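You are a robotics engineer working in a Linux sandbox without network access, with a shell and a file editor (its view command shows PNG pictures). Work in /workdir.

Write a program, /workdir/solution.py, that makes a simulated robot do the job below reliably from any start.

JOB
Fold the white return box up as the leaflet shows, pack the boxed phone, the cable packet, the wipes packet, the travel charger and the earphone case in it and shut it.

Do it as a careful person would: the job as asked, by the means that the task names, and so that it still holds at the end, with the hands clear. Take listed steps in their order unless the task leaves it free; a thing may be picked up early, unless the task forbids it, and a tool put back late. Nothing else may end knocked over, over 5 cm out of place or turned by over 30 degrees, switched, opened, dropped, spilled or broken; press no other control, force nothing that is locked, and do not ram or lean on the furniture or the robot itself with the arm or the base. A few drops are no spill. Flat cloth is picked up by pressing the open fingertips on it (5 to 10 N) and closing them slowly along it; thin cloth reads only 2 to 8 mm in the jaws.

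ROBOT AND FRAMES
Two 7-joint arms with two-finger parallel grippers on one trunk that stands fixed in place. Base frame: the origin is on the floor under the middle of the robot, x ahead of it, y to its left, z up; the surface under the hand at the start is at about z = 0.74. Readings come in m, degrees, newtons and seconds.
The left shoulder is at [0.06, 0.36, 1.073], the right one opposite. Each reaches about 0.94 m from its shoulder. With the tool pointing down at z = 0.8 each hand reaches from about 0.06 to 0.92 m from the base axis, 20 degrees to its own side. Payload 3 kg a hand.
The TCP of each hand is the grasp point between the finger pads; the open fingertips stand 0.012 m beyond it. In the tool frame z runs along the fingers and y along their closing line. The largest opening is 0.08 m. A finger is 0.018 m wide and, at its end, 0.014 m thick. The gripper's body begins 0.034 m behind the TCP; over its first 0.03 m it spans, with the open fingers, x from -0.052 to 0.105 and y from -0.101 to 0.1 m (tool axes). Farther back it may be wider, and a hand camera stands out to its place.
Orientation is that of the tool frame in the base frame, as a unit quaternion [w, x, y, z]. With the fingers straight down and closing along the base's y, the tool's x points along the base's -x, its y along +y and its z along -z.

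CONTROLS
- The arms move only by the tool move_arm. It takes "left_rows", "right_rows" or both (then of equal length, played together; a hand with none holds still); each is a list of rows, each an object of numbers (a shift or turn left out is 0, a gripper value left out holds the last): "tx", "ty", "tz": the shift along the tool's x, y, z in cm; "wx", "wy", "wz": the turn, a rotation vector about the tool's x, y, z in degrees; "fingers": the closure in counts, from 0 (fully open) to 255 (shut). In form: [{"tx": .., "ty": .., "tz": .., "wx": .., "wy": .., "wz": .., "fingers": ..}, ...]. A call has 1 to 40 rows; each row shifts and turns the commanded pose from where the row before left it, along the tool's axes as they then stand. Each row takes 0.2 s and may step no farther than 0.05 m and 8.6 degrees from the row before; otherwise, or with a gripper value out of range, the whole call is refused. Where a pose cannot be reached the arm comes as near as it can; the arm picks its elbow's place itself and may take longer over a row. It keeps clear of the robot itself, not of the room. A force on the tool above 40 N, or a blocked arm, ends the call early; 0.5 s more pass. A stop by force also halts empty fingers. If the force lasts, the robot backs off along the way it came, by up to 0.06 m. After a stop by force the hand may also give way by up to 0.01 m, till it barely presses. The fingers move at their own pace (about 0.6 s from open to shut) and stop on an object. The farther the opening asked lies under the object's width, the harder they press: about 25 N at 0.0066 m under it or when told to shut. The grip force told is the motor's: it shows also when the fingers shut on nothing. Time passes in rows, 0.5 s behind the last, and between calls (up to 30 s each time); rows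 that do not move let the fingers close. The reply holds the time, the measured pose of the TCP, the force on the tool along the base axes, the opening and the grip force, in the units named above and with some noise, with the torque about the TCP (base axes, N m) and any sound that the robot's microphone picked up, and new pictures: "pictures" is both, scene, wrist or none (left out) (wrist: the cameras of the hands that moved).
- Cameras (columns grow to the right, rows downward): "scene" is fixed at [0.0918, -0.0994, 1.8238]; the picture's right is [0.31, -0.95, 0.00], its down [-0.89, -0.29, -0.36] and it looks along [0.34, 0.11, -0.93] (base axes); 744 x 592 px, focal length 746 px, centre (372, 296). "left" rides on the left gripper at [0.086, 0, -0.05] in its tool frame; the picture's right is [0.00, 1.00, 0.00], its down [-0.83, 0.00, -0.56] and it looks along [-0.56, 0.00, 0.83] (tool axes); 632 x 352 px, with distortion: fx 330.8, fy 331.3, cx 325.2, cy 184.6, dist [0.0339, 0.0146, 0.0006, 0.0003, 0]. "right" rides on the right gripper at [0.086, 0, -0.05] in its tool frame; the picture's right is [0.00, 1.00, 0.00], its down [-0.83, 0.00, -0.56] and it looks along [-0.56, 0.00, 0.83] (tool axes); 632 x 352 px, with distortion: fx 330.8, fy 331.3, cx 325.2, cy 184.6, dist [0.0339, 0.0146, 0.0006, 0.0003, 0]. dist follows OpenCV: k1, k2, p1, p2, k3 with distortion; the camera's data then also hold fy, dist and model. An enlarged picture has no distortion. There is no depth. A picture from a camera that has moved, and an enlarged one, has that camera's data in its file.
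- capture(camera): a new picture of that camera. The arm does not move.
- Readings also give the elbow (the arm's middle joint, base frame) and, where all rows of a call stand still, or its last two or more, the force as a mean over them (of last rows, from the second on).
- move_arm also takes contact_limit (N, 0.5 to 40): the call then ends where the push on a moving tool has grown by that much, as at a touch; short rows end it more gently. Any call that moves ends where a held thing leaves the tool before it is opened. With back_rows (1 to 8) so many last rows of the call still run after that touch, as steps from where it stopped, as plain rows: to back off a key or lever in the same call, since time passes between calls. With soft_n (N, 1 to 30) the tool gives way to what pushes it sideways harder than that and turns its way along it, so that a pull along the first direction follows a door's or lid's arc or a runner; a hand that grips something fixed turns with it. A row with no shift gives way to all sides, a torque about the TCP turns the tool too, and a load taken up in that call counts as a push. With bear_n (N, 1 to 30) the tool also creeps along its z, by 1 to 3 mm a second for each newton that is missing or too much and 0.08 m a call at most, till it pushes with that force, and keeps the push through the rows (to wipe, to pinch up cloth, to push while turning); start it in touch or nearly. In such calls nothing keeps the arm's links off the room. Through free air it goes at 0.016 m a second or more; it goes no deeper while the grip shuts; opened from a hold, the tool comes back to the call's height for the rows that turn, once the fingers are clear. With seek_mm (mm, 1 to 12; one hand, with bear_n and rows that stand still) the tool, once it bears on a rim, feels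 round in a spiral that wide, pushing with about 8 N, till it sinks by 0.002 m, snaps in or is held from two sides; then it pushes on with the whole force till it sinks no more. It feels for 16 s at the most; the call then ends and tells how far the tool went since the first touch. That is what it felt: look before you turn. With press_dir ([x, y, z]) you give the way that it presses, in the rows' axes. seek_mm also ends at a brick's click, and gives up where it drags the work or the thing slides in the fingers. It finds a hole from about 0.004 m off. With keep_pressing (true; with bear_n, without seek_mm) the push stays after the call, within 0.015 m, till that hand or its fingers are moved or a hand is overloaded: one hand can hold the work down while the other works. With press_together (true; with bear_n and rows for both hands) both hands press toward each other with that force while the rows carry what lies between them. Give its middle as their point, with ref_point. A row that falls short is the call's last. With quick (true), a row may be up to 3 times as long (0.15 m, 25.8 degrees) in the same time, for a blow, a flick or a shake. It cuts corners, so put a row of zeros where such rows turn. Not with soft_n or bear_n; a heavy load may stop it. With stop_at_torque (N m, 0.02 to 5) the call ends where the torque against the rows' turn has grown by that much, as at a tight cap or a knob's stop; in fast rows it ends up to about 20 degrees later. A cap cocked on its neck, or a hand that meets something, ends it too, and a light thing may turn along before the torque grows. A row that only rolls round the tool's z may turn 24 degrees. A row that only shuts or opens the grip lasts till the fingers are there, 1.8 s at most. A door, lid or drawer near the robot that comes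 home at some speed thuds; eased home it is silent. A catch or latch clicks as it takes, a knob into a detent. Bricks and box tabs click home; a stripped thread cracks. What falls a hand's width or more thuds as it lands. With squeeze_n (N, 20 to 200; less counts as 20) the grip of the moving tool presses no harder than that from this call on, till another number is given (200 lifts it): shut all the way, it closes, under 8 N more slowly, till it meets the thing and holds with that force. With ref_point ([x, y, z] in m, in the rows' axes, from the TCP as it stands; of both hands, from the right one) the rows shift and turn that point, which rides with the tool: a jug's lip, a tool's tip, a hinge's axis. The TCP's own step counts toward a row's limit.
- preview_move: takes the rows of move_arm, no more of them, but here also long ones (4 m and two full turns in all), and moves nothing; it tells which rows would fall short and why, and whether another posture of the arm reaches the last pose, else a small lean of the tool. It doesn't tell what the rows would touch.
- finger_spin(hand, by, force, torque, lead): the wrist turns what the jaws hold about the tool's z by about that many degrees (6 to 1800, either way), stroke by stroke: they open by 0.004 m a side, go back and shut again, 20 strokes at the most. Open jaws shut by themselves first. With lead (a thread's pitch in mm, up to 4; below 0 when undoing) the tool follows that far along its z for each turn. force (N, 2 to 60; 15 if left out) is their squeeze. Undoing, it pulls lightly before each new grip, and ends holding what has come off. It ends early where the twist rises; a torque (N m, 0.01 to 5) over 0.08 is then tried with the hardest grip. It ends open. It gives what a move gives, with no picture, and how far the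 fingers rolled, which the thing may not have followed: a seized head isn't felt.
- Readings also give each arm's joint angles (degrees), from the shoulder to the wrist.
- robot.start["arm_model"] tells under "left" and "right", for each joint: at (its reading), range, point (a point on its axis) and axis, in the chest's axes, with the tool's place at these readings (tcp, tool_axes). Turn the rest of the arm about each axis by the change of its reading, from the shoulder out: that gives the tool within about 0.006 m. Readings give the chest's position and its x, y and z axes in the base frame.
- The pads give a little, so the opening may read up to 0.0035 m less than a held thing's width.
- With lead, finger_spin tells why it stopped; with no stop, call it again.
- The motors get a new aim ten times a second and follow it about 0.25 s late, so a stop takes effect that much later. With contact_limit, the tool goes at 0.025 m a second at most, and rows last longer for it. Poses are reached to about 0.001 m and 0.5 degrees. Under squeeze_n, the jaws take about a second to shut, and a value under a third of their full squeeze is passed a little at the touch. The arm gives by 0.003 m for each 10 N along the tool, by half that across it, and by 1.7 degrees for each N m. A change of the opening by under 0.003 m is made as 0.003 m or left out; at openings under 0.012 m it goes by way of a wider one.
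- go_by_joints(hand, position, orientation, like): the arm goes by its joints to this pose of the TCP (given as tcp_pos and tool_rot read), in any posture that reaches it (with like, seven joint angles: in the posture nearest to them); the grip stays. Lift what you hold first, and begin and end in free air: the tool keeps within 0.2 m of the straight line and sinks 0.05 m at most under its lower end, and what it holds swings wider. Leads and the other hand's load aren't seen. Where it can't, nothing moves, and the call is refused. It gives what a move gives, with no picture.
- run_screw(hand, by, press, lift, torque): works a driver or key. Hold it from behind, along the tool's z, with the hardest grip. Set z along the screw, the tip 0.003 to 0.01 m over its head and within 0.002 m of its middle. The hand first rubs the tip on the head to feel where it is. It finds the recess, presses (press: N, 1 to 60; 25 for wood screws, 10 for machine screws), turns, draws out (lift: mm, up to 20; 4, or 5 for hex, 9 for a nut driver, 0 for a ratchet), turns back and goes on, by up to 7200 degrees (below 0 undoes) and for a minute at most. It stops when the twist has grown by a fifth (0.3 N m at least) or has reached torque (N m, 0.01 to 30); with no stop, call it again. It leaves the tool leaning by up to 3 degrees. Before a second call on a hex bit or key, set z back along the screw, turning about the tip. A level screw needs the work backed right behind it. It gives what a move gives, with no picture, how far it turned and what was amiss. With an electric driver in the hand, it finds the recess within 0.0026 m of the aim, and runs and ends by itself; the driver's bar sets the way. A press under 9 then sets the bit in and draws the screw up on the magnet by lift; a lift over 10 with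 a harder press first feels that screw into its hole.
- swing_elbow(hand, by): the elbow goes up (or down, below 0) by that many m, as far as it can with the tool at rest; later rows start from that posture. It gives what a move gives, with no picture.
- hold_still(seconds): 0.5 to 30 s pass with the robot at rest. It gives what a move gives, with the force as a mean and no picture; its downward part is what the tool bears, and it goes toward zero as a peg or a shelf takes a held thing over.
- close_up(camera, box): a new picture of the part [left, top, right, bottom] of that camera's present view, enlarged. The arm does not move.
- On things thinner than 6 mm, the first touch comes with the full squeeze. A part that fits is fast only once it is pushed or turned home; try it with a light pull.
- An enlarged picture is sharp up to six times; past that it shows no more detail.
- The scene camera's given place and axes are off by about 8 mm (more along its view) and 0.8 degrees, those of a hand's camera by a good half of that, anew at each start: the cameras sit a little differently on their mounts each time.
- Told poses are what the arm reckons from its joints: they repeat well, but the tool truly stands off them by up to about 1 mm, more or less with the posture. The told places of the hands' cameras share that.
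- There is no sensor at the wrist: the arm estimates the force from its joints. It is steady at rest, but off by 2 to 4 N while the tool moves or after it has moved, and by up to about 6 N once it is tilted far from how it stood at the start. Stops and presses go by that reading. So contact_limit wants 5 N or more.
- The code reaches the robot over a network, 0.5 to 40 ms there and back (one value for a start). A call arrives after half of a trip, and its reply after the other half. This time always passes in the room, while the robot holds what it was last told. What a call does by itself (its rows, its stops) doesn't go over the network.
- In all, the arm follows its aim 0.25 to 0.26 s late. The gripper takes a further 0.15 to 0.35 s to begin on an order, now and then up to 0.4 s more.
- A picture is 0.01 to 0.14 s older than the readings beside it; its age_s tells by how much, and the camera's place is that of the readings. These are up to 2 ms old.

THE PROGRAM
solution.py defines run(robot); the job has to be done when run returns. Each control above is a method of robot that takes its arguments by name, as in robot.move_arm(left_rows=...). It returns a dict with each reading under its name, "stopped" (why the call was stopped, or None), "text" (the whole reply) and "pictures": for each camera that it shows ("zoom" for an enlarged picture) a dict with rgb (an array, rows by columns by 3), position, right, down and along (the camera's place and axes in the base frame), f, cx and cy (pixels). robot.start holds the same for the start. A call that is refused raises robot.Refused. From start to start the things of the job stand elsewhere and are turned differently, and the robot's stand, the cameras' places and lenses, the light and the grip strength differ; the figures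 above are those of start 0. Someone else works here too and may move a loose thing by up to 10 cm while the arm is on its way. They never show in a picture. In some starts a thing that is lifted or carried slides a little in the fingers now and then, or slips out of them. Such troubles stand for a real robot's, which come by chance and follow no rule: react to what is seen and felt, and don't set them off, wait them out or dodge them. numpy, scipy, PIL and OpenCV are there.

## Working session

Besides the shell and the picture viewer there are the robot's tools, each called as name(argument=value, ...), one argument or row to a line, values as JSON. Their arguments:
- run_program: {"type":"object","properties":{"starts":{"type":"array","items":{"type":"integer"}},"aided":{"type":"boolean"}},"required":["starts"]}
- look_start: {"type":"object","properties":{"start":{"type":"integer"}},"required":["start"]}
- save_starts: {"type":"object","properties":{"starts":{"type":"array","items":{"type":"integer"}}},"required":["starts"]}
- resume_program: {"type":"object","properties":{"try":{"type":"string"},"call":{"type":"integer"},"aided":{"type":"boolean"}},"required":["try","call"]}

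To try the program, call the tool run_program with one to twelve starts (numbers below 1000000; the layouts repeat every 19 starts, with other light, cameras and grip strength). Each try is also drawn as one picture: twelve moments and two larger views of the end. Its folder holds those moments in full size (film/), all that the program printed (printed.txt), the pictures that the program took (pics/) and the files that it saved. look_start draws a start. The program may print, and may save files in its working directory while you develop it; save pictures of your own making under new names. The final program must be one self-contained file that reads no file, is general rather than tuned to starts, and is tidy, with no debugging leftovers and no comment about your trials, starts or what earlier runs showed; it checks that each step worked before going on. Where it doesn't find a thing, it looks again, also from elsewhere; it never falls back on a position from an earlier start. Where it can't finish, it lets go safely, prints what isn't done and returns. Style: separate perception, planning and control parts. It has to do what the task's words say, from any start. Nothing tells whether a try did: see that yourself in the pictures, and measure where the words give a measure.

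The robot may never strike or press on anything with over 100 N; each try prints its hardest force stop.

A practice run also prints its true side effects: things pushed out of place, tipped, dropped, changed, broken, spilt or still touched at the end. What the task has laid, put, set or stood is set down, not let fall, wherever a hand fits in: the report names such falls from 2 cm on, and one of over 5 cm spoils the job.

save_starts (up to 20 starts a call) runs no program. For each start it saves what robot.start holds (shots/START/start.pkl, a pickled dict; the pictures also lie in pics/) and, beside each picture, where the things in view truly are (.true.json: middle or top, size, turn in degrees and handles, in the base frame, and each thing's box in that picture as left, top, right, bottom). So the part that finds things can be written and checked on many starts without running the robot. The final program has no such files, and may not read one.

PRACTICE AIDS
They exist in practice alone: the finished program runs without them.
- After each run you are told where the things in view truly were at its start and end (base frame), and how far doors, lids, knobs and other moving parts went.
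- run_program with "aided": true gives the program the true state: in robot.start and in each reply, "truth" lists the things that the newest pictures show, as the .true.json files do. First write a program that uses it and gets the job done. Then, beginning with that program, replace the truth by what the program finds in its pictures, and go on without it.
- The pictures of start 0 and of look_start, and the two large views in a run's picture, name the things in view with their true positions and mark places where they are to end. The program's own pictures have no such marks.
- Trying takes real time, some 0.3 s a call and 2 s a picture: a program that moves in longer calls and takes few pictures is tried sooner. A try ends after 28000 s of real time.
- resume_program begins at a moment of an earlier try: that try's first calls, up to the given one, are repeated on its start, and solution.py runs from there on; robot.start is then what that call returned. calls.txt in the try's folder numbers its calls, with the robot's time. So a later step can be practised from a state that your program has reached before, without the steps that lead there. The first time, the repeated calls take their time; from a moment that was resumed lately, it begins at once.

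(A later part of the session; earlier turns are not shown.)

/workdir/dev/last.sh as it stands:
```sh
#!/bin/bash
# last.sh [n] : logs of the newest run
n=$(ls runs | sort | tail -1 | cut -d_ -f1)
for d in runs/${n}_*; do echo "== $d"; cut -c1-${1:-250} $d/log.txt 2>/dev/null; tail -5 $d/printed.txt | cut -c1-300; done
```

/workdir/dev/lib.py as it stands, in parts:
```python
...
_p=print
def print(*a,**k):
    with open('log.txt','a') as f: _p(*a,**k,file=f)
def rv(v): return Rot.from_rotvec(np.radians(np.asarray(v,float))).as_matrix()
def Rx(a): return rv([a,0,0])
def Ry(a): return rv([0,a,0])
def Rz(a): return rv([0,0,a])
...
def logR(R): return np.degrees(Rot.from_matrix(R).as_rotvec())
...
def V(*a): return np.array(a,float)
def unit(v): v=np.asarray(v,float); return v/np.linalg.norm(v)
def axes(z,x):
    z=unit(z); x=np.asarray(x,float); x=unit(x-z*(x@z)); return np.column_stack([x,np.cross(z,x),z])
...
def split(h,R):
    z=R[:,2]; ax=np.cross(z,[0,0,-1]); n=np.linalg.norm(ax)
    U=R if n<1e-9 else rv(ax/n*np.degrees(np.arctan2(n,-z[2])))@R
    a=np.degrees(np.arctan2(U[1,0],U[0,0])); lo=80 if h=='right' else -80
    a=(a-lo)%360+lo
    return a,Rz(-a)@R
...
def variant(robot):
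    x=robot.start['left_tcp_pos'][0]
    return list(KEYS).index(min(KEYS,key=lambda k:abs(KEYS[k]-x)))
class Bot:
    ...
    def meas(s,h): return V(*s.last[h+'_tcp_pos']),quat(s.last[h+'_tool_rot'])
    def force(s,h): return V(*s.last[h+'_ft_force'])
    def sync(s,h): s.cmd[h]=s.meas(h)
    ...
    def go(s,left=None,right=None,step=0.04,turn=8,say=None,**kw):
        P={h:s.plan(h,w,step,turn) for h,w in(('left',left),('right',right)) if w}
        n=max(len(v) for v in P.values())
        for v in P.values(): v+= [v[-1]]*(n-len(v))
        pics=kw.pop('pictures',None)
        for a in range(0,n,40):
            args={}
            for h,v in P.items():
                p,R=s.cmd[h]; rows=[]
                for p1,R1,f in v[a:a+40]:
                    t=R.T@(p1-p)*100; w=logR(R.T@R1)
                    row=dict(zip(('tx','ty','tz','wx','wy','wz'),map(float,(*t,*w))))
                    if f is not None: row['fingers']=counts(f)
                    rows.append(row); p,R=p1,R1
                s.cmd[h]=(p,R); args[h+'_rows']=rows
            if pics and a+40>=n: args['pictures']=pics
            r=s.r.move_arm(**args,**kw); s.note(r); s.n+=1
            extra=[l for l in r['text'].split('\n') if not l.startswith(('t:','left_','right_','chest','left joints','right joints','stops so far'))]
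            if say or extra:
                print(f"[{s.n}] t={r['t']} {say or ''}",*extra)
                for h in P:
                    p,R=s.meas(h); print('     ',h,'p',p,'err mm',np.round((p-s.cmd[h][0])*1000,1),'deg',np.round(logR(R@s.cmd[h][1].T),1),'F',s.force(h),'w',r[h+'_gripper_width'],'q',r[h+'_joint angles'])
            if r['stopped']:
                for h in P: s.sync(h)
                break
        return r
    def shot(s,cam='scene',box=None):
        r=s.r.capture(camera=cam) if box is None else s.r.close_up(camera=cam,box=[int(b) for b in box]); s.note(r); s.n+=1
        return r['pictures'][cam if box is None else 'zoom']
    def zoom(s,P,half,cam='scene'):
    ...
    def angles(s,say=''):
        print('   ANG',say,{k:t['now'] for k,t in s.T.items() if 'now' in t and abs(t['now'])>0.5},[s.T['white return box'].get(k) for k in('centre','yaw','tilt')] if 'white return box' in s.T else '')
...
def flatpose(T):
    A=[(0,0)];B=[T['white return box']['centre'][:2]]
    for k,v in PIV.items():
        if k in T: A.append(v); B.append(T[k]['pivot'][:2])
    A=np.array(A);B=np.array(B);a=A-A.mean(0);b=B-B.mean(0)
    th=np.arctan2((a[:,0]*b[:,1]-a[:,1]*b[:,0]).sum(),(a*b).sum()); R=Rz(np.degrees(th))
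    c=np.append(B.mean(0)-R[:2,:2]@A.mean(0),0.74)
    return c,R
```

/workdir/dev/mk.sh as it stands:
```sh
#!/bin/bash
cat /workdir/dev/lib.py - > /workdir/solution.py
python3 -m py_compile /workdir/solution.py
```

run_program(
  starts=[8],
  aided=true,
)

```text
start 8: the program ran to its end; ended at 57 s after 70 calls; force stops 1, the hardest at 40 N; side effects: none; picture: runs/018_start8/film.png
truly, at the start (base frame, m): white return box middle [0.502, -0.014, 0.741], turned 177.0 degrees; boxed phone middle [0.452, 0.429, 0.748], turned -30.0 degrees; white return box inside top [0.502, -0.015, 0.743], turned 177.0 degrees; cable packet middle [0.37, 0.25, 0.75], turned -161.0 degrees; wipes packet middle [0.507, -0.411, 0.749], turned -101.0 degrees; travel charger middle [0.595, -0.471, 0.751], turned -32.0 degrees; earphone case middle [0.358, -0.402, 0.751], turned -89.0 degrees; white return box lid flap middle [0.484, -0.323, 0.741], turned to 0.0 degrees (shut 90.0, open 0.0); white return box lid middle [0.49, -0.225, 0.741], turned to 0.0 degrees (shut 90.0, open 0.0); white return box left lid wing middle [0.607, -0.235, 0.741], turned to 0.0 degrees (shut 90.0, open 0.0); white return box right front ear middle [0.381, 0.101, 0.741], turned to -0.0 degrees (shut 90.0, open 0.0); white return box right side middle [0.374, -0.006, 0.741], turned to 0.0 degrees (shut 90.0, open 0.0); white return box front wall middle [0.509, 0.094, 0.741], turned to -0.0 degrees (shut 90.0, open 0.0); white return box wall top middle [0.51, 0.124, 0.741], turned to -0.0 degrees (shut 90.0, open 0.0); white return box inner wall middle [0.512, 0.153, 0.741], turned to -0.0 degrees (shut 90.0, open 0.0); white return box right lid wing middle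 [0.372, -0.221, 0.741], turned to 0.0 degrees (shut 90.0, open 0.0)
truly, at the end (base frame, m): white return box middle [0.505, -0.015, 0.742], turned 177.0 degrees; boxed phone middle [0.452, 0.429, 0.748], turned -30.0 degrees; white return box inside top [0.505, -0.016, 0.743], turned 177.0 degrees; cable packet middle [0.37, 0.25, 0.75], turned -161.0 degrees; white return box left lid wing middle [0.61, -0.236, 0.742], turned to 1.4 degrees (shut 90.0, open 0.0); white return box lid middle [0.493, -0.225, 0.741], turned to 0.0 degrees (shut 90.0, open 0.0); white return box left back ear middle [0.626, -0.129, 0.742], turned to 0.3 degrees (shut 90.0, open 0.0); white return box inner wall middle [0.515, 0.153, 0.742], turned to -0.0 degrees (shut 90.0, open 0.0); white return box lid flap middle [0.487, -0.324, 0.742], turned to 0.6 degrees (shut 90.0, open 0.0); white return box wall top middle [0.513, 0.123, 0.741], turned to 0.0 degrees (shut 90.0, open 0.0); white return box back wall middle [0.499, -0.123, 0.742], turned to -0.0 degrees (shut 90.0, open 0.0); white return box front wall middle [0.511, 0.094, 0.742], turned to -0.0 degrees (shut 90.0, open 0.0); white return box left front ear middle [0.639, 0.085, 0.742], turned to 0.1 degrees (shut 90.0, open 0.0); white return box right front ear middle [0.384, 0.1, 0.742], turned to -0.0 degrees (shut 90.0, open 0.0); white return box left side middle [0.633, -0.022, 0.742], turned to 0.7 degrees (shut 90.0, open 0.0); white return box right lid wing middle [0.375, -0.222, 0.742], turned to 1.1 degrees (shut 90.0, open 0.0)
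truly, parts that move: white return box lid flap turns from 90 (shut) to 0 (open) degrees: 0 at the start, 0 to 0.6 on the way, 0.6 at the end; white return box lid turns from 90 (shut) to 0 (open) degrees: 0 at the start, -0.1 to 0.1 on the way, 0 at the end; white return box left lid wing turns from 90 (shut) to 0 (open) degrees: 0 at the start, 0 to 1.4 on the way, 1.4 at the end; white return box right front ear turns from 90 (shut) to 0 (open) degrees: -0 at the start, -0 to -0 on the way, -0 at the end; white return box right side turns from 90 (shut) to 0 (open) degrees: 0 at the start, 0 to 3.7 on the way, 0.4 at the end; white return box front wall turns from 90 (shut) to 0 (open) degrees: -0 at the start, -0 to 0.3 on the way, -0 at the end; white return box wall top turns from 90 (shut) to 0 (open) degrees: -0 at the start, -0 to -0 on the way, 0 at the end; white return box inner wall turns from 90 (shut) to 0 (open) degrees: -0 at the start, -0 to -0 on the way, -0 at the end
```

```bash
cd /workdir; dev/last.sh 200
```

```text
== runs/018_start8
TRIAL left 1 0.003 22
touch F [ 1.2  1.1 -0.3] Ty 0.16 err [-0.4 -0.2  0.4] -0.2   ANG  {} [[0.504, -0.014, 0.742], 176.0, 0]
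press F [ 5.1 -4.9 18. ] Ty -0.15 err [-0.4  0.2  7.5] 0.2   ANG  {} [[0.505, -0.014, 0.741], 176.0, 0]
pre F [13.2 -5.6 20. ] Ty -0.09 err [2.5 0.2 7.5] 0.3   ANG  {} [[0.505, -0.014, 0.741], 176.0, 0]
6 F [11.4 -2.7 15.6] Ty 0.66 err [0.8 1.7 6.7] 1.3   ANG  {'right side': 3.7} [[0.508, -0.016, 0.741], 177.0, 0]
15 F [ 7.8 -0.1 10.1] Ty 0.37 err [0.8 1.5 5.8] 1.2   ANG  {} [[0.509, -0.016, 0.741], 177.0, 0]
30 F [ 9.8 -2.7 14.3] Ty 0.55 err [1.5 1.4 4.9] 1.3   ANG  {} [[0.51, -0.016, 0.741], 176.0, 0]
50 F [12.3 -1.3 13.4] Ty 0.27 err [2.  1.8 5.4] 0.7   ANG  {} [[0.514, -0.017, 0.741], 176.0, 0]
rel F [-0.4 -0.6 -1. ] Ty -0.24 err [-0.6 -0.1 -0.4] 0.1   ANG  {} [[0.516, -0.016, 0.741], 176.0, 0]
TRIAL left -1 0.004 22
touch F [-2.3  1.   2.4] Ty 0.0 err [-1.2 -0.4  0.1] 0.2   ANG  {} [[0.515, -0.017, 0.742], 176.0, 0]
press F [ 0.5 -1.5 14.2] Ty -0.36 err [-1.9  0.1  7.4] -0.1   ANG  {} [[0.515, -0.017, 0.741], 176.0, 0]
pre F [-8.2  1.3 11.3] Ty -0.41 err [-5.5  0.   7.4] -0.2   ANG  {} [[0.515, -0.017, 0.741], 176.0, 0]
6 F [-10.4  -0.1  10.2] Ty -0.61 err [-5.2  0.1  7.2] -0.6   ANG  {'left side': 4.1} [[0.513, -0.017, 0.741], 176.0, 0]
15 F [-6.3  1.5  9.7] Ty -0.46 err [-3.9  0.   6.3] -0.7   ANG  {'left side': 0.9} [[0.512, -0.017, 0.741], 176.0, 0]
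30 F [-10.4   2.4  12.4] Ty -0.53 err [-4.6 -0.3  6.5] -0.0   ANG  {'left side': 0.9} [[0.511, -0.017, 0.741], 176.0, 0]
50 F [-6.1  1.9  9.8] Ty -0.34 err [-3.3  0.1  6.3] -0.3   ANG  {'left side': 0.9} [[0.504, -0.016, 0.741], 177.0, 0]
rel F [-0.2  4.8 -2.1] Ty 0.32 err [-0.7 -0.5 -0.6] 0.0   ANG  {'left side': 0.9} [[0.504, -0.016, 0.741], 177.0, 0]
TRIAL right 1 0.004 22
touch F [0.3 0.1 2. ] Ty 0.07 err [ 0.1 -0.2  0.2] -0.2   ANG  {} [[0.505, -0.016, 0.742], 177.0, 0]
press F [ 3.6  1.2 22.9] Ty -0.05 err [-0.2 -0.2  7.5] 0.1   ANG  {} [[0.505, -0.016, 0.742], 177.0, 0]
pre F [14.5  1.2 25.3] Ty 0.13 err [ 3.9 -0.2  7.5] 0.2   ANG  {} [[0.505, -0.016, 0.742], 177.0, 0]
50 F [12.9 -2.4 21.5] Ty 0.63 err [ 2.7 -0.5  5. ] 0.8   ANG  {'right lid wing': 1.1} [[0.512, -0.016, 0.742], 178.0, 0]
rel F [-2.7 -1.6  1.4] Ty -0.12 err [-0.1  0.1  0.2] 0.2   ANG  {'right lid wing': 1.1} [[0.513, -0.016, 0.742], 178.0, 0]
TRIAL right -1 0.004 22
touch F [-1.5 -0.4 -1.1] Ty -0.04 err [-0.3 -0.1  0.8] -0.1   ANG  {'right lid wing': 1.1, 'left side': 0.7} [[0.512, -0.016, 0.742], 177.0, 0]
press F [ 2.6 -0.4 14.9] Ty -0.13 err [-0.6 -0.7  7.5] -0.0   ANG  {'right lid wing': 1.1, 'left side': 0.7} [[0.512, -0.016, 0.742], 177.0, 0]
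pre F [-6.5 -1.2 12.3] Ty -0.24 err [-4.4 -0.6  7.5] -0.2   ANG  {'right lid wing': 1.1, 'left side': 0.7} [[0.512, -0.016, 0.742], 177.0, 0]
[67] t=54.6  stopped in row 10 (right hand): the force on the tool passed its limit at 40 N (the readings are from after the stop); the commanded pose is now the measured one
      right p [ 0.583  -0.2419  0.7723] err mm [3.1 1.  7. ] deg [ 0.1  1.1 -0.2] F [-0.9  1.2  4.7] w 0.08 q [24.8, 32.1, -17.3, 135.1, -40.5, -6.6, -34.1]
50 F [ 0.9 -1.2  4.7] Ty -0.04 err [0. 0. 0.] 0.0   ANG  {'left lid wing': 1.4, 'lid flap': 0.6, 'right lid wing': 1.1, 'left side': 0.7} [[0.505, -0.014, 0.742], 177.0, 0]
rel F [-0.8 -1.  -0.5] Ty 0.05 err [ 0.   1.2 -2.2] 0.2   ANG  {'left lid wing': 1.4, 'lid flap': 0.6, 'right lid wing': 1.1, 'left side': 0.7} [[0.505, -0.015, 0.742], 177.0, 0]
```

```bash
cd /workdir; 
dev/mk.sh <<'E'
def run(robot):
    b=Bot(robot); b.shot('scene'); c,B=flatpose(b.T)
    W=lambda *p:c+B@V(*p); D=lambda *p:B@V(*p)
    def look(say,h='left',shot=True):
        if shot: b.shot(h)
        print(say,'F',np.round(B.T@b.force(h),1),'Ty',np.round(B.T@V(*b.last[h+'_ft_torque']),2)[1],'w',b.last[h+'_gripper_width'],b.last[h+'_finger_force'],'err',np.round(B.T@(b.meas(h)[0]-b.cmd[h][0])*1000,1),np.round(B.T@logR(b.meas(h)[1]@b.cmd[h][1].T),1)[1],end=''); b.angles()
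    for h,s,y,edge,hinge,w,N,slow in (('left',1,0,.1545,.1015,.074,26,0),('left',-1,0,.1545,.1015,.074,30,1),('right',1,.225,.1425,.097,.068,24,0),('right',-1,.225,.1425,.097,.068,30,0)):
        print('TRIAL',h,s,w,N)
        G=lambda w,**k:b.go(**{h:w},**k)
        R0=axes([0,0,-1],D(0,-1 if h=='left' else 1,0)); out=D(s,0,0); ax=np.cross([0,0,1],out)   # +turn about ax leans the top outward
        r=edge-hinge
        def pose(x,z,lam,dz=0):   # lower edge of the outer pad
            R=rv(ax*lam)@R0; return W(s*x,y,z-dz)-R@V(0,0,.0124)-rv(ax*lam)@out*w/2,R
        G([(*pose(edge+.006,.06,3),w),pose(edge+.006,.008,3)])
        b.T={}; b.shot('scene'); b.shot(h); c,B=flatpose(b.T)
        G([pose(edge+.006,.0003,3.2)],step=.003)
        G([pose(edge-.002,.0003,3.2)],step=.003)
        dz=N/3300
        G([pose(edge-.002,.0003,3.2-1.5*min(1,k/2),dz*k/4) for k in (1,2,3,4)]); look('press',h,0)
        G([(None,None,w-.005)]*3,squeeze_n=20); look('grip',h,0)
        def arc(t,k=0):
            z=.0003+r*np.sin(np.radians(t)); lam=-np.degrees(np.arcsin((z-.003)/(w+(.0135 if z>.003 else 0))))-.5
            return pose(hinge-.002+r*np.cos(np.radians(t))-k,z,lam,dz*(1-.5*np.clip((t-15)/30,0,1)))
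        if slow:
            for a0,a1 in((0,6),(6,15),(15,30),(30,45)):
                G([arc(t) for t in np.linspace(a0,a1,4)[1:]]); look(a1,h)
        else:
            G([arc(t) for t in (2,5,9,14,20,27,35,45)]); look(45,h)
        p=b.cmd[h][0]; G([(p+[0,0,dz/2+.004]+out*.004,None,.08),(p+[0,0,.02]+out*.02,None),(p+[0,0,.08]+out*.02,None)],step=.01); look('rel',h)
        if (h,s)==('left',-1): G([(W(0,-.25,.15),R0)])
E
```

```text
(no output)
```

run_program(
  starts=[8],
  aided=true,
)

```text
start 8: the program ran to its end; ended at 55 s after 52 calls; force stops 2, the hardest at 40 N; side effects: none; picture: runs/019_start8/film.png
truly, at the start (base frame, m): white return box middle [0.502, -0.014, 0.741], turned 177.0 degrees; boxed phone middle [0.452, 0.429, 0.748], turned -30.0 degrees; white return box inside top [0.502, -0.015, 0.743], turned 177.0 degrees; cable packet middle [0.37, 0.25, 0.75], turned -161.0 degrees; wipes packet middle [0.507, -0.411, 0.749], turned -101.0 degrees; travel charger middle [0.595, -0.471, 0.751], turned -32.0 degrees; earphone case middle [0.358, -0.402, 0.751], turned -89.0 degrees; white return box lid flap middle [0.484, -0.323, 0.741], turned to 0.0 degrees (shut 90.0, open 0.0); white return box lid middle [0.49, -0.225, 0.741], turned to 0.0 degrees (shut 90.0, open 0.0); white return box left lid wing middle [0.607, -0.235, 0.741], turned to 0.0 degrees (shut 90.0, open 0.0); white return box right front ear middle [0.381, 0.101, 0.741], turned to -0.0 degrees (shut 90.0, open 0.0); white return box right side middle [0.374, -0.006, 0.741], turned to 0.0 degrees (shut 90.0, open 0.0); white return box front wall middle [0.509, 0.094, 0.741], turned to -0.0 degrees (shut 90.0, open 0.0);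 white return box wall top middle [0.51, 0.124, 0.741], turned to -0.0 degrees (shut 90.0, open 0.0); white return box inner wall middle [0.512, 0.153, 0.741], turned to -0.0 degrees (shut 90.0, open 0.0); white return box right lid wing middle [0.372, -0.221, 0.741], turned to 0.0 degrees (shut 90.0, open 0.0)
truly, at the end (base frame, m): white return box middle [0.502, -0.014, 0.742], turned 177.0 degrees; boxed phone middle [0.452, 0.429, 0.748], turned -30.0 degrees; white return box inside top [0.502, -0.016, 0.743], turned 177.0 degrees; cable packet middle [0.37, 0.25, 0.75], turned -161.0 degrees; white return box left lid wing middle [0.607, -0.235, 0.742], turned to 0.7 degrees (shut 90.0, open 0.0); white return box left back ear middle [0.624, -0.129, 0.742], turned to 0.1 degrees (shut 90.0, open 0.0); white return box lid middle [0.49, -0.225, 0.741], turned to 0.0 degrees (shut 90.0, open 0.0); white return box inner wall middle [0.513, 0.153, 0.742], turned to 0.0 degrees (shut 90.0, open 0.0); white return box lid flap middle [0.484, -0.323, 0.742], turned to 0.5 degrees (shut 90.0, open 0.0); white return box wall top middle [0.511, 0.124, 0.741], turned to 0.0 degrees (shut 90.0, open 0.0); white return box back wall middle [0.496, -0.122, 0.742], turned to -0.0 degrees (shut 90.0, open 0.0); white return box front wall middle [0.509, 0.094, 0.742], turned to 0.0 degrees (shut 90.0, open 0.0); white return box left front ear middle [0.637, 0.086, 0.742], turned to 0.1 degrees (shut 90.0, open 0.0); white return box right front ear middle [0.381, 0.101, 0.742], turned to 0.0 degrees (shut 90.0, open 0.0); white return box left side middle [0.63, -0.022, 0.742], turned to 0.3 degrees (shut 90.0, open 0.0); white return box right lid wing middle [0.372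, -0.221, 0.743], turned to 4.1 degrees (shut 90.0, open 0.0)
truly, parts that move: white return box lid flap turns from 90 (shut) to 0 (open) degrees: 0 at the start, 0 to 0.5 on the way, 0.5 at the end; white return box lid turns from 90 (shut) to 0 (open) degrees: 0 at the start, -0.1 to 0 on the way, 0 at the end; white return box left lid wing turns from 90 (shut) to 0 (open) degrees: 0 at the start, 0 to 0.7 on the way, 0.7 at the end; white return box right front ear turns from 90 (shut) to 0 (open) degrees: -0 at the start, -0 to -0 on the way, 0 at the end; white return box right side turns from 90 (shut) to 0 (open) degrees: 0 at the start, 0 to 0.2 on the way, 0.2 at the end; white return box front wall turns from 90 (shut) to 0 (open) degrees: -0 at the start, -0 to 0.2 on the way, 0 at the end; white return box wall top turns from 90 (shut) to 0 (open) degrees: -0 at the start, -0 to -0 on the way, 0 at the end; white return box inner wall turns from 90 (shut) to 0 (open) degrees: -0 at the start, -0 to -0 on the way, 0 at the end
```

```bash
cd /workdir; dev/last.sh 220
```

```text
== runs/019_start8
TRIAL left 1 0.074 26
press F [ 4.6 -4.9 20.6] Ty -0.15 w 0.0741 0.2 err [-0.1 -0.3  8. ] 0.1   ANG  {} [[0.504, -0.014, 0.741], 176.0, 0]
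grip F [ 5.4 -3.5 20.1] Ty -0.12 w 0.0728 9.2 err [ 0.4 -0.   8. ] 0.1   ANG  {} [[0.504, -0.014, 0.741], 176.0, 0]
45 F [ 5.2 -1.6  5.9] Ty 0.24 w 0.0679 0.0 err [1.  1.  2.6] 0.2   ANG  {} [[0.509, -0.015, 0.741], 176.0, 0]
rel F [ 0.4 -1.6 -0.6] Ty -0.06 w 0.0797 0.2 err [ 0.7 -0.1 -0.7] 0.2   ANG  {} [[0.509, -0.015, 0.741], 176.0, 0]
TRIAL left -1 0.074 30
press F [ 5.9 -5.4 19.1] Ty -0.41 w 0.0744 1.9 err [-0.3  0.1  9.3] 0.0   ANG  {} [[0.506, -0.016, 0.741], 177.0, 0]
grip F [ 5.7 -4.2 18.7] Ty -0.5 w 0.0713 4.8 err [-0.5  0.3  9.3] -0.1   ANG  {} [[0.506, -0.016, 0.741], 177.0, 0]
6 F [-0.7 -1.4 16.6] Ty -1.02 w 0.071 4.5 err [-0.7  0.1  8.4] -0.9   ANG  {'left side': 4.4} [[0.506, -0.016, 0.741], 177.0, 0]
15 F [ 0.8  0.2 13.3] Ty -0.72 w 0.0694 0.0 err [-1.   0.2  7.6] -1.1   ANG  {} [[0.506, -0.016, 0.741], 177.0, 0]
30 F [-5.3  1.9  7.6] Ty -0.09 w 0.0679 0.0 err [-2.8  0.1  5.6] -0.1   ANG  {} [[0.506, -0.016, 0.741], 177.0, 0]
45 F [-3.1  2.5  5.3] Ty -0.14 w 0.0682 0.0 err [-1.6  0.   3.3] -0.2   ANG  {} [[0.502, -0.016, 0.741], 177.0, 0]
rel F [-1.5  4.3 -4.1] Ty 0.18 w 0.08 0.1 err [ 0.3  0.5 -0.9] 0.2   ANG  {} [[0.502, -0.016, 0.741], 177.0, 0]
TRIAL right 1 0.068 24
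press F [ 1.7  1.8 22.8] Ty -0.19 w 0.0679 0.1 err [ 0.2 -0.4  7.5] 0.2   ANG  {} [[0.503, -0.015, 0.742], 177.0, 0]
grip F [ 2.1  1.6 22.7] Ty -0.16 w 0.0663 9.2 err [ 0.7 -0.4  7.5] 0.2   ANG  {} [[0.503, -0.015, 0.742], 177.0, 0]
45 F [ 5.3 -3.4  9.5] Ty 0.33 w 0.0611 0.0 err [ 1.1 -0.6  2.2] 0.2   ANG  {'right lid wing': 4.1} [[0.506, -0.015, 0.742], 177.0, 0]
rel F [-1.5 -0.6  0.1] Ty 0.02 w 0.08 0.2 err [ 1.   0.1 -0.2] -0.2   ANG  {'right lid wing': 4.1} [[0.506, -0.015, 0.742], 177.0, 0]
TRIAL right -1 0.068 30
press F [ 3.6  0.8 20.8] Ty -0.32 w 0.0688 1.7 err [-0.7 -0.1  9.3] -0.1   ANG  {'right lid wing': 4.1} [[0.506, -0.015, 0.742], 177.0, 0]
[48] t=50.5  stopped in row 1 (right hand): the force on the tool passed its limit at 40 N (the readings are from after the stop); the commanded pose is now the measured one
      right p [ 0.6034 -0.2444  0.7541] err mm [0.6 0.2 9.5] deg [ 0.   0.5 -0.2] F [-0.9  1.6  1.7] w 0.0629 q [-10.7, 37.6, 20.4, 120.9, -26.2, 28.0, -56.9]
grip F [ 1.  -1.6  1.7] Ty 0.09 w 0.0629 0.2 err [0. 0. 0.] 0.0   ANG  {'right lid wing': 4.1} [[0.505, -0.015, 0.742], 177.0, 0]
[49] t=52.7  stopped in row 8 (right hand): the force on the tool passed its limit at 40 N (the readings are from after the stop); the commanded pose is now the measured one
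      right p [ 0.5927 -0.2435  0.7685] err mm [5.8 0.3 1.6] deg [ 0.2  3.7 -0.3] F [0.5 2.  0.9] w 0.0617 q [16.1, 32.5, -9.8, 131.6, -47.5, -2.1, -30.2]
45 F [-0.4 -2.   0.9] Ty 0.09 w 0.0617 0.0 err [0. 0. 0.] 0.0   ANG  {'left lid wing': 0.7, 'right lid wing': 4.1} [[0.502, -0.014, 0.742], 177.0, 0]
rel F [-0.1 -0.5  0.8] Ty 0.14 w 0.0797 0.2 err [ 0.7  1.1 -0.3] 0.6   ANG  {'left lid wing': 0.7, 'right lid wing': 4.1} [[0.502, -0.014, 0.742], 177.0, 0]
```

```bash
cd /workdir
python3 - <<'E'
s=open('/workdir/dev/lib.py').read()
s=s.replace("""        if k in T: A.append(v); B.append(T[k]['pivot'][:2])""","""        if k in T and (k in('front wall','back wall','left side','right side') or (T[k]['pivot'][2]<.743 and 'ear' not in k and T.get('back wall',{}).get('now',0)<3)): A.append(v); B.append(T[k]['pivot'][:2])""")
s=s.replace("R=Rz(np.degrees(th))","R=Rz(np.degrees(th) if len(A)>2 else T['white return box']['yaw'])")
open('/workdir/dev/lib.py','w').write(s)
E
cat > dev/steps.py <<'E'
UP=V(0,0,1); TIP=.0124
X=V(1,0,0); Y=V(0,1,0)
def cs(a): a=np.radians(a); return np.cos(a),np.sin(a)
def tool(cam,lean=None,deg=0):
    R=axes([0,0,-1],cam)
    return R if lean is None else rv(np.cross(UP,unit(lean))*deg)@R
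class Job:
    def __init__(s,robot):
        s.b=Bot(robot); s.r=robot; s.locate()
        s.F,s.L=('left','right') if s.B[1,1]<0 else ('right','left'); s.far=1 if s.B[0,0]>0 else -1
    def locate(s,cams=('scene',)):
        s.b.T={}
        for c in cams: s.b.shot(c)
        s.c,s.B=flatpose(s.b.T)
    def world(s,w): return (None if w[0] is None else s.c+s.B@w[0],None if w[1] is None else s.B@w[1],*w[2:])
    def at(s,h): p,R=s.b.cmd[h]; return s.B.T@(p-s.c),s.B.T@R
    def meas(s,h): p,R=s.b.meas(h); return s.B.T@(p-s.c),s.B.T@R
    def go(s,h,wps,h2=None,wps2=None,**k):
        a={h:[s.world(w) for w in wps]}
        if h2: a[h2]=[s.world(w) for w in wps2]
        return s.b.go(**a,**k)
    def look(s,say,h=None,cam=None):
        s.b.shot(cam or h or 'scene')
        if h: print(say,'t',s.b.last['t'],'p',np.round(s.meas(h)[0]*1000,1),'F',np.round(s.B.T@s.b.force(h),1),end='')
        else: print(say,end='')
        s.b.angles()
    def rise(s,h,z=.14):
        p,R=s.at(h); return (V(p[0],p[1],max(z,p[2])),None)
    def hold(s,h,p,R,N=26,w=.08):
        low=max(R[2,0]*-.009,R[2,0]*.009)-R[2,2]*TIP
        p=V(p[0],p[1],.003+low)-R[:,2]*V(TIP,TIP,0)
        s.go(h,[s.rise(h,.11),(V(p[0],p[1],.11),R,w),(p+UP*.02,R)]); s.go(h,[(p+UP*.005,R),(p+UP*.001,R)])
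        r=s.go(h,[(None,None)]*2,bear_n=N,keep_pressing=True,press_dir=[float(v) for v in R.T@-UP]); s.b.sync(h)
    def lift(s,h,hinge,out,r,cam,top=60,pre=.006):
        def pose(d,z,lam=2.5):
            R=tool(cam,out,lam); return hinge+out*d+UP*z-R[:,2]*TIP-rv(np.cross(UP,out)*lam)@out*.04,R
        def pad():
            p,R=s.meas(h); q=p+R[:,2]*TIP+R[:,1]*np.sign(R[:,1]@out)*.04; return (q-hinge)@out,q[2]
        s.go(h,[s.rise(h,.11),(*pose(r+.007,.1),.08),pose(r+.007,.02)]); s.go(h,[pose(r+.007,.008),pose(r+.007,.004)])
        s.go(h,[pose(r+.007,-.003)],step=.002,contact_limit=5); z0=pad()[1]
        s.go(h,[pose(r+.006,z0+.0006)]); a=s.go(h,[pose(r-.007,z0+.0006)],step=.002,contact_limit=7); e=pad()[0]
        print('  z0 %.1f edge %.1f'%(z0*1000,(e-r)*1000),a['stopped'] is not None)
        def arc(t,k):
            c,n=cs(t); f=np.clip((t-30)/30,0,1); q=r-k*(1-f)-f*.008
            return pose(e-r+q*c,z0+q*n,2.5+12*np.clip((t-15)/45,0,1))
        s.go(h,[pose(e-pre*k/3,z0-.0005) for k in (1,2,3)]+[(None,None)]); print('  pre F',np.round(s.B.T@s.b.force(h),1),np.round(np.array(pad())*1000,1))
        s.go(h,[arc(t,pre) for t in (2,5,9,14,20,27,35,43,52,60) if t<=top]); s.look('  top',h)
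        p,R=s.at(h); s.go(h,[(p+out*.035-UP*.01,None),(p+out*.035+UP*.07,None)]); s.look('  rel',h)
    def park(s,h):
        y=-1 if h==s.F else 1
        s.go(h,[s.rise(h),(V(0,.07+y*.33,.18),tool(Y*y))])
E
cat > dev/mk.sh <<'E'
#!/bin/bash
cat /workdir/dev/lib.py /workdir/dev/steps.py - > /workdir/solution.py
python3 -m py_compile /workdir/solution.py
E
dev/mk.sh <<'E'
def run(robot):
    j=Job(robot); F,L=j.F,j.L; j.park(F)
    for s in (-j.far,j.far):
        print('SIDE',s)
        j.hold(L,V(-s*.045,0),tool(-s*X,-s*X,22))
        j.lift(F,V(s*.1015,0,0),s*X,.053,-Y); j.park(F)
    print('FRONT')
    j.hold(L,V(0,.025),tool(Y,Y,20))
    j.lift(F,V(0,-.138,0),-Y,.055,-j.far*X); j.park(F)
    print('FAR WING'); s=j.far
    j.park(L); j.locate()
    j.hold(F,V(-s*.045,.225),tool(-s*X,-s*X,22))
    j.lift(L,V(s*.097,.225,0),s*X,.0455,Y); j.park(L)
    print('FLAP')
    j.hold(F,V(0,.17),tool(-Y,-Y,25))
    j.lift(L,V(0,.288,0),Y,.045,-j.far*X); j.park(F)
    print('NEAR WING'); s=-j.far
    j.hold(L,V(-s*.045,.225),tool(-s*X,-s*X,22))
    j.lift(F,V(s*.097,.225,0),s*X,.0455,-Y); j.park(F); j.park(L); j.look('end')
E
```

```text
(no output)
```

run_program(
  starts=[8],
  aided=true,
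)

```text
start 8: the program ran to its end; ended at 151 s after 90 calls; force stops 4, the hardest at 40 N; side effects: none; picture: runs/020_start8/film.png
truly, at the start (base frame, m): white return box middle [0.502, -0.014, 0.741], turned 177.0 degrees; boxed phone middle [0.452, 0.429, 0.748], turned -30.0 degrees; white return box inside top [0.502, -0.015, 0.743], turned 177.0 degrees; cable packet middle [0.37, 0.25, 0.75], turned -161.0 degrees; wipes packet middle [0.507, -0.411, 0.749], turned -101.0 degrees; travel charger middle [0.595, -0.471, 0.751], turned -32.0 degrees; earphone case middle [0.358, -0.402, 0.751], turned -89.0 degrees; white return box lid flap middle [0.484, -0.323, 0.741], turned to 0.0 degrees (shut 90.0, open 0.0); white return box lid middle [0.49, -0.225, 0.741], turned to 0.0 degrees (shut 90.0, open 0.0); white return box left lid wing middle [0.607, -0.235, 0.741], turned to 0.0 degrees (shut 90.0, open 0.0); white return box right front ear middle [0.381, 0.101, 0.741], turned to -0.0 degrees (shut 90.0, open 0.0); white return box right side middle [0.374, -0.006, 0.741], turned to 0.0 degrees (shut 90.0, open 0.0); white return box front wall middle [0.509, 0.094, 0.741], turned to -0.0 degrees (shut 90.0, open 0.0); white return box wall top middle [0.51, 0.124, 0.741], turned to -0.0 degrees (shut 90.0, open 0.0); white return box inner wall middle [0.512, 0.153, 0.741], turned to -0.0 degrees (shut 90.0, open 0.0); white return box right lid wing middle [0.372, -0.221, 0.741], turned to 0.0 degrees (shut 90.0, open 0.0)
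truly, at the end (base frame, m): white return box middle [0.503, -0.013, 0.742], turned 177.0 degrees; boxed phone middle [0.452, 0.429, 0.748], turned -30.0 degrees; white return box inside top [0.503, -0.015, 0.743], turned 177.0 degrees; cable packet middle [0.37, 0.25, 0.75], turned -161.0 degrees; wipes packet middle [0.507, -0.411, 0.749], turned -101.0 degrees; travel charger middle [0.595, -0.471, 0.751], turned -32.0 degrees; earphone case middle [0.358, -0.402, 0.751], turned -89.0 degrees; white return box lid flap middle [0.486, -0.32, 0.751], turned to 24.6 degrees (shut 90.0, open 0.0); white return box lid middle [0.491, -0.224, 0.741], turned to 0.0 degrees (shut 90.0, open 0.0); white return box right lid wing middle [0.374, -0.221, 0.742], turned to 0.3 degrees (shut 90.0, open 0.0); white return box left lid wing middle [0.608, -0.234, 0.742], turned to 0.4 degrees (shut 90.0, open 0.0); white return box back wall middle [0.497, -0.121, 0.742], turned to -0.1 degrees (shut 90.0, open 0.0); small yellow plug middle [0.512, 0.62, 0.744], turned -90.0 degrees; white return box inner wall middle [0.513, 0.154, 0.742], turned to -0.0 degrees (shut 90.0, open 0.0); white return box right back ear middle [0.369, -0.113, 0.742], turned to 0.1 degrees (shut 90.0, open 0.0); white return box left back ear middle [0.625, -0.128, 0.742], turned to 0.1 degrees (shut 90.0, open 0.0)
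truly, parts that move: white return box lid flap turns from 90 (shut) to 0 (open) degrees: 0 at the start, 0 to 57 on the way, 24.6 at the end; white return box lid turns from 90 (shut) to 0 (open) degrees: 0 at the start, -0.1 to 0.1 on the way, 0 at the end; white return box left lid wing turns from 90 (shut) to 0 (open) degrees: 0 at the start, 0 to 0.4 on the way, 0.4 at the end; white return box right front ear turns from 90 (shut) to 0 (open) degrees: -0 at the start, -0 to -0 on the way, 0 at the end; white return box right side turns from 90 (shut) to 0 (open) degrees: 0 at the start, 0 to 0.1 on the way, 0.1 at the end; white return box front wall turns from 90 (shut) to 0 (open) degrees: -0 at the start, -0 to -0 on the way, 0 at the end; white return box wall top turns from 90 (shut) to 0 (open) degrees: -0 at the start, -0 to -0 on the way, -0 at the end; white return box inner wall turns from 90 (shut) to 0 (open) degrees: -0 at the start, -0 to -0 on the way, -0 at the end
```

```bash
cd /workdir; dev/last.sh 260
```

```text
== runs/020_start8
SIDE 1
[6] t=12.6  left hand out of reach, approached as far as the arm can: row 7 (row 7: the arm would meet the other arm; short by 0.037 m and 0.0 degrees)
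      left p [0.4309 0.0878 0.8792] err mm [ 50.5  94.2 105.1] deg [ 0.   0.8 -0.1] F [ 0.8  0.1 -0.5] w 0.08 q [37.2, 5.1, -0.9, 146.1, -1.7, 27.4, -55.7]
[7] t=13.3  left hand out of reach, approached as far as the arm can: row 1 (row 1: the arm would meet the other arm; short by 0.009 m and 0.0 degrees)
      left p [0.4315 0.0879 0.8761] err mm [ 51.1  94.3 118. ] deg [-0.1  1.  -0.1] F [-2.  -1.6 -0.5] w 0.08 q [37.1, 5.6, -0.8, 146.0, -1.4, 27.1, -56.0]
  z0 122.8 edge -55.6 False
  pre F [ 1.7  2.4 -2. ] [-56.9 245.6]
  top t 22.6 p [-16.5 -96.7 306.1] F [0.1 2.1 0.4]   ANG  {} [[0.503, -0.013, 0.741], 177.0, 0]
  rel t 23.7 p [ 18.2 -97.5 376.7] F [-0.6  2.  -2.4]   ANG  {} [[0.503, -0.013, 0.741], 177.0, 0]
SIDE -1
[18] t=32.9  stopped in row 2 (right hand): the force on the tool passed its limit at 40 N (the readings are from after the stop); the commanded pose is now the measured one
      right p [ 0.4517 -0.0115  0.7578] err mm [-1.  -0.8 -1.1] deg [-0.   0.4 -0.1] F [-0.9  0.   1.2] w 0.08 q [89.1, 42.9, -33.2, 132.6, 53.1, 2.3, 15.7]
  z0 117.2 edge 40.2 False
  pre F [-0.2  0.7  0.6] [134.3 236.6]
  top t 47.0 p [-176.   -96.9  298.3] F [ 0.6 -1.  -3.7]   ANG  {} [[0.503, -0.013, 0.741], 177.0, 0]
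[28] t=48.5  left hand out of reach, approached as far as the arm can: row 3 (row 3: the arm is stretched; short by 0.037 m and 0.0 degrees)
      left p [0.7184 0.071  1.0713] err mm [52.9 94.2 83.1] deg [0.1 0.6 0. ] F [ 0.3  0.8 -0.3] w 0.08 q [23.7, 56.8, -5.2, 28.3, 9.2, 109.3, -71.1]
  rel t 48.5 p [-210.8  -97.2  331.3] F [-0.3 -0.8 -0.3]   ANG  {} [[0.503, -0.013, 0.741], 177.0, 0]
FRONT
[32] t=56.3  stopped in row 2 (right hand): the force on the tool passed its limit at 40 N (the readings are from after the stop); the commanded pose is now the measured one
      right p [ 0.5005 -0.0434  0.7579] err mm [-0.  -0.6 -0.8] deg [-0.   0.2 -0. ] F [0.3 0.9 0. ] w 0.08 q [18.1, 34.1, 18.8, 129.5, 43.8, 8.2, -96.7]
  z0 82.7 edge 90.4 False
  pre F [-1.2 -0.1 -2.9] [237.4 168. ]
  top t 70.1 p [ -46.  -314.2  231.4] F [-1.4  1.5 -0.4]   ANG  {} [[0.503, -0.013, 0.741], 177.0, 0]
  rel t 72.0 p [ -47.5 -348.4  301.1] F [-0.6 -0.9 -0.5]   ANG  {} [[0.503, -0.013, 0.741], 177.0, 0]
FAR WING
  z0 0.1 edge 7.4 False
[55] t=94.0  stopped in row 3 (right hand): the force on the tool passed its limit at 40 N (the readings are from after the stop); the commanded pose is now the measured one
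      right p [ 0.6051 -0.2442  0.7539] err mm [11.  -0.1  0.2] deg [ 0.1 -0.7 -0.1] F [-1.1  1.4  3.6] w 0.08 q [39.3, 39.1, -24.9, 120.0, 34.3, 29.7, -98.1]
  pre F [ 1.2 -1.3  3.6] [58.1  0.3]
  top t 96.8 p [-87.3 225.   54.4] F [-1.7 -0.8  1.5]   ANG  {} [[0.503, -0.013, 0.742], 177.0, 0]
  rel t 97.9 p [-122.5  224.8  123.8] F [-1.  -0.8  1.2]   ANG  {} [[0.503, -0.013, 0.742], 177.0, 0]
FLAP
[62] t=104.2  stopped in row 2 (left hand): the force on the tool passed its limit at 40 N (the readings are from after the stop); the commanded pose is now the measured one
      left p [ 0.4935 -0.1778  0.7578] err mm [ 0.2  0.  -1.2] deg [0.4 0.  0.1] F [ 0.4 -0.4  1.4] w 0.08 q [10.5, 60.2, 38.9, 101.0, -39.7, 17.3, -27.0]
[66] t=111.1  stopped in row 4 (right hand): the force on the tool changed by as much as was asked; the commanded pose now lies on the row's line, as far along as the tool got
      right p [ 0.4843 -0.3125  0.7546] err mm [-1.   0.9  3.5] deg [ 0.   0.1 -0.1] F [0.4 2.4 0.8] w 0.08 q [37.9, 27.2, -23.1, 144.0, 52.5, 16.1, -30.7]
[68] t=113.6  stopped in row 7 (right hand): the force on the tool changed by as much as was asked; the commanded pose now lies on the row's line, as far along as the tool got
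      right p [ 0.4865 -0.3054  0.7553] err mm [ 0.4 -6.   0.1] deg [0.  0.1 0. ] F [ 1.4 -0.1  0.4] w 0.08 q [38.7, 27.3, -23.1, 143.6, 51.9, 16.2, -29.4]
  z0 0.5 edge -1.1 True
  pre F [-1.9 14.7  3.4] [43.8  0.5]
  top t 117.4 p [ -1.  275.4  59.3] F [ 0.3 13.3 15.8]   ANG  {'lid flap': 57.0} [[0.503, -0.013, 0.742], 177.0, 0]
  rel t 119.3 p [ -0.7 304.7 123.7] F [-0.6 -2.2  1.6]   ANG  {'lid flap': 24.6} [[0.503, -0.013, 0.742], 177.0, 0]
NEAR WING
[78] t=134.1  left hand out of reach, approached as far as the arm can: row 11 (row 11: the arm would meet the other arm; short by 0.033 m and 0.0 degrees)
      left p [ 0.4197 -0.0904  0.861 ] err mm [ 39.9 141.1  86.9] deg [ 0.2  0.8 -0. ] F [ 2.1 -2.1  0.5] w 0.08 q [2.1, 34.9, 50.3, 119.9, -42.2, 43.1, -13.8]
  z0 84.9 edge -37.0 False
[83] t=140.1  left hand out of reach, approached as far as the arm can: row 1 (row 1: the arm would meet the other arm; short by 0.032 m and 0.0 degrees)
      left p [ 0.4324 -0.0908  0.9272] err mm [  2.7 143.6  88.7] deg [ 0.2  0.8 -0. ] F [-1.5 -2.1 -1.6] w 0.08 q [-3.7, 29.3, 57.4, 118.1, -34.7, 49.4, -19.7]
  pre F [ 1.4  2.2 -1.6] [  8.5 173.6]
  top t 142.6 p [ 48.4  82.  227. ] F [ 0.4  0.8 -2.7]   ANG  {'lid flap': 24.6} [[0.503, -0.013, 0.742], 177.0, 0]
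  rel t 143.7 p [ 81.9  81.6 296.1] F [-1.1  3.  -2.4]   ANG  {'lid flap': 24.6} [[0.503, -0.013, 0.742], 177.0, 0]
end   ANG  {'lid flap': 24.6} [[0.503, -0.013, 0.742], 177.0, 0]
```

```bash
cd /workdir; ls runs/020_start8/film; sed -n 44,58p runs/020_start8/calls.txt
```

```text
00_0s.png
01_9s.png
02_26s.png
03_37s.png
04_55s.png
05_66s.png
06_79s.png
07_89s.png
08_110s.png
09_129s.png
10_151s.png
11_151s.png
44 75.2 s move_arm
45 78.5 s move_arm
46 78.5 s capture
47 83.0 s move_arm
48 83.9 s move_arm
49 84.8 s move_arm
50 88.2 s move_arm
51 89.1 s move_arm
52 90.5 s move_arm
53 91.2 s move_arm
54 93.1 s move_arm
55 94.0 s move_arm
56 96.8 s move_arm
57 96.8 s capture
58 97.9 s move_arm
```

View /workdir/runs/020_start8/film.png

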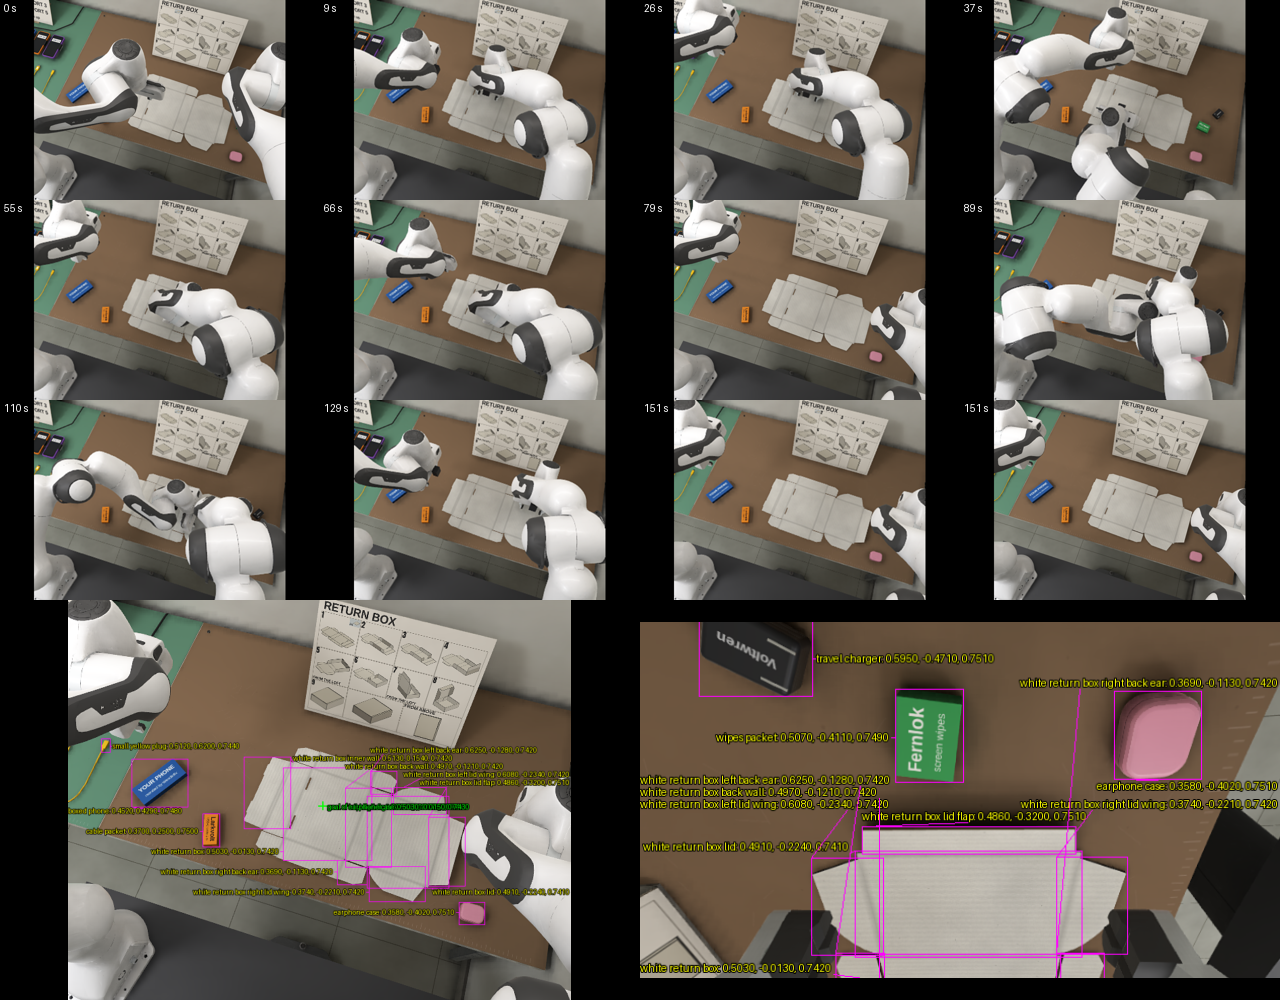

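```bash
cd /workdir
python3 - <<'E'
s=open('/workdir/dev/lib.py').read()
a=s.index("            extra=[l for l"); b=s.index("        return r\n    def shot")
s=s[:a]+"""            extra=[l for l in r['text'].split('\\n') if not l.startswith(('t:','left_','right_','chest','left joints','right joints','stops so far'))]
            with open('trace.txt','a') as f:
                for h in P:
                    p,R=s.meas(h); _p(s.n,r['t'],h,len(args[h+'_rows']),'p',p,'err',np.round((p-s.cmd[h][0])*1000,1),np.round(logR(R@s.cmd[h][1].T),1),'F',s.force(h),'w',r[h+'_gripper_width'],'q',r[h+'_joint angles'],kw,*extra,file=f)
            if extra and 'as much as was asked' not in extra[0]: print(f"[{s.n}] t={r['t']}",*[e[:170] for e in extra])
            short=any('out of reach' in e for e in extra)
            if r['stopped'] or short:
                for h in P: s.sync(h)
                if short or 'limit at 40' in r['text']: raise RuntimeError('move failed')
                break
"""+s[b:]
open('/workdir/dev/lib.py','w').write(s)
s=open('/workdir/dev/steps.py').read()
a=s.index("        r=s.go(h,[(None,None)]*2,bear_n"); b=s.index("    def lift")
s=s[:a]+"""        f0=s.B.T@s.b.force(h); q=p-UP*.006
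        s.go(h,[(q,R)],step=.0035); f=s.B.T@s.b.force(h)-f0
        q=q-UP*np.clip((N-f[2])/max(f[2],8)*.006,-.003,.007)+V(f[0],f[1],0)/4000; s.go(h,[(q,R)],step=.003)
        print('  hold',np.round(f,1),np.round(s.B.T@s.b.force(h)-f0,1),np.round((q-p)*1000,1))
"""+s[b:]
s=s.replace("q=r-k*(1-f)-f*.008","q=r-k*(1-f)-f*.004")
s=s.replace("return (V(p[0],p[1],max(z,p[2])),None)","return (V(p[0],p[1],max(z,p[2])),None)")
open('/workdir/dev/steps.py','w').write(s)
E
dev/mk.sh <<'E'
def run(robot):
    j=Job(robot); F,L=j.F,j.L; j.park(F); v=variant(robot); off=(.055,.07)[v%2]
    def tryit(f,*a):
        try: f(*a)
        except RuntimeError: print('FAILED')
    j.hold(L,V(0,-.05+off),tool(Y,Y,25))
    for s in (-j.far,j.far):
        print('SIDE',s)
        tryit(j.lift,F,V(s*.1015,-.05,0),s*X,.053,-Y); j.go(F,[j.rise(F,.1),(j.at(F)[0]*V(1,0,0)+V(0,-.15,.1),None)])
    print('FRONT')
    tryit(j.lift,F,V(0,-.138,0),-Y,.055,-j.far*X); j.park(F)
    j.park(L); j.locate()
    j.hold(F,V(0,.245-off),tool(-Y,-Y,25))
    for s in (-j.far,j.far):
        print('WING',s)
        tryit(j.lift,L,V(s*.097,.245,0),s*X,.0455,Y); j.go(L,[j.rise(L,.1),(j.at(L)[0]*V(1,0,0)+V(0,.33,.1),None)])
    print('FLAP')
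    tryit(j.lift,L,V(0,.288,0),Y,.045,-j.far*X); j.park(F); j.park(L); j.look('end')
E
```

```text
(no output)
```

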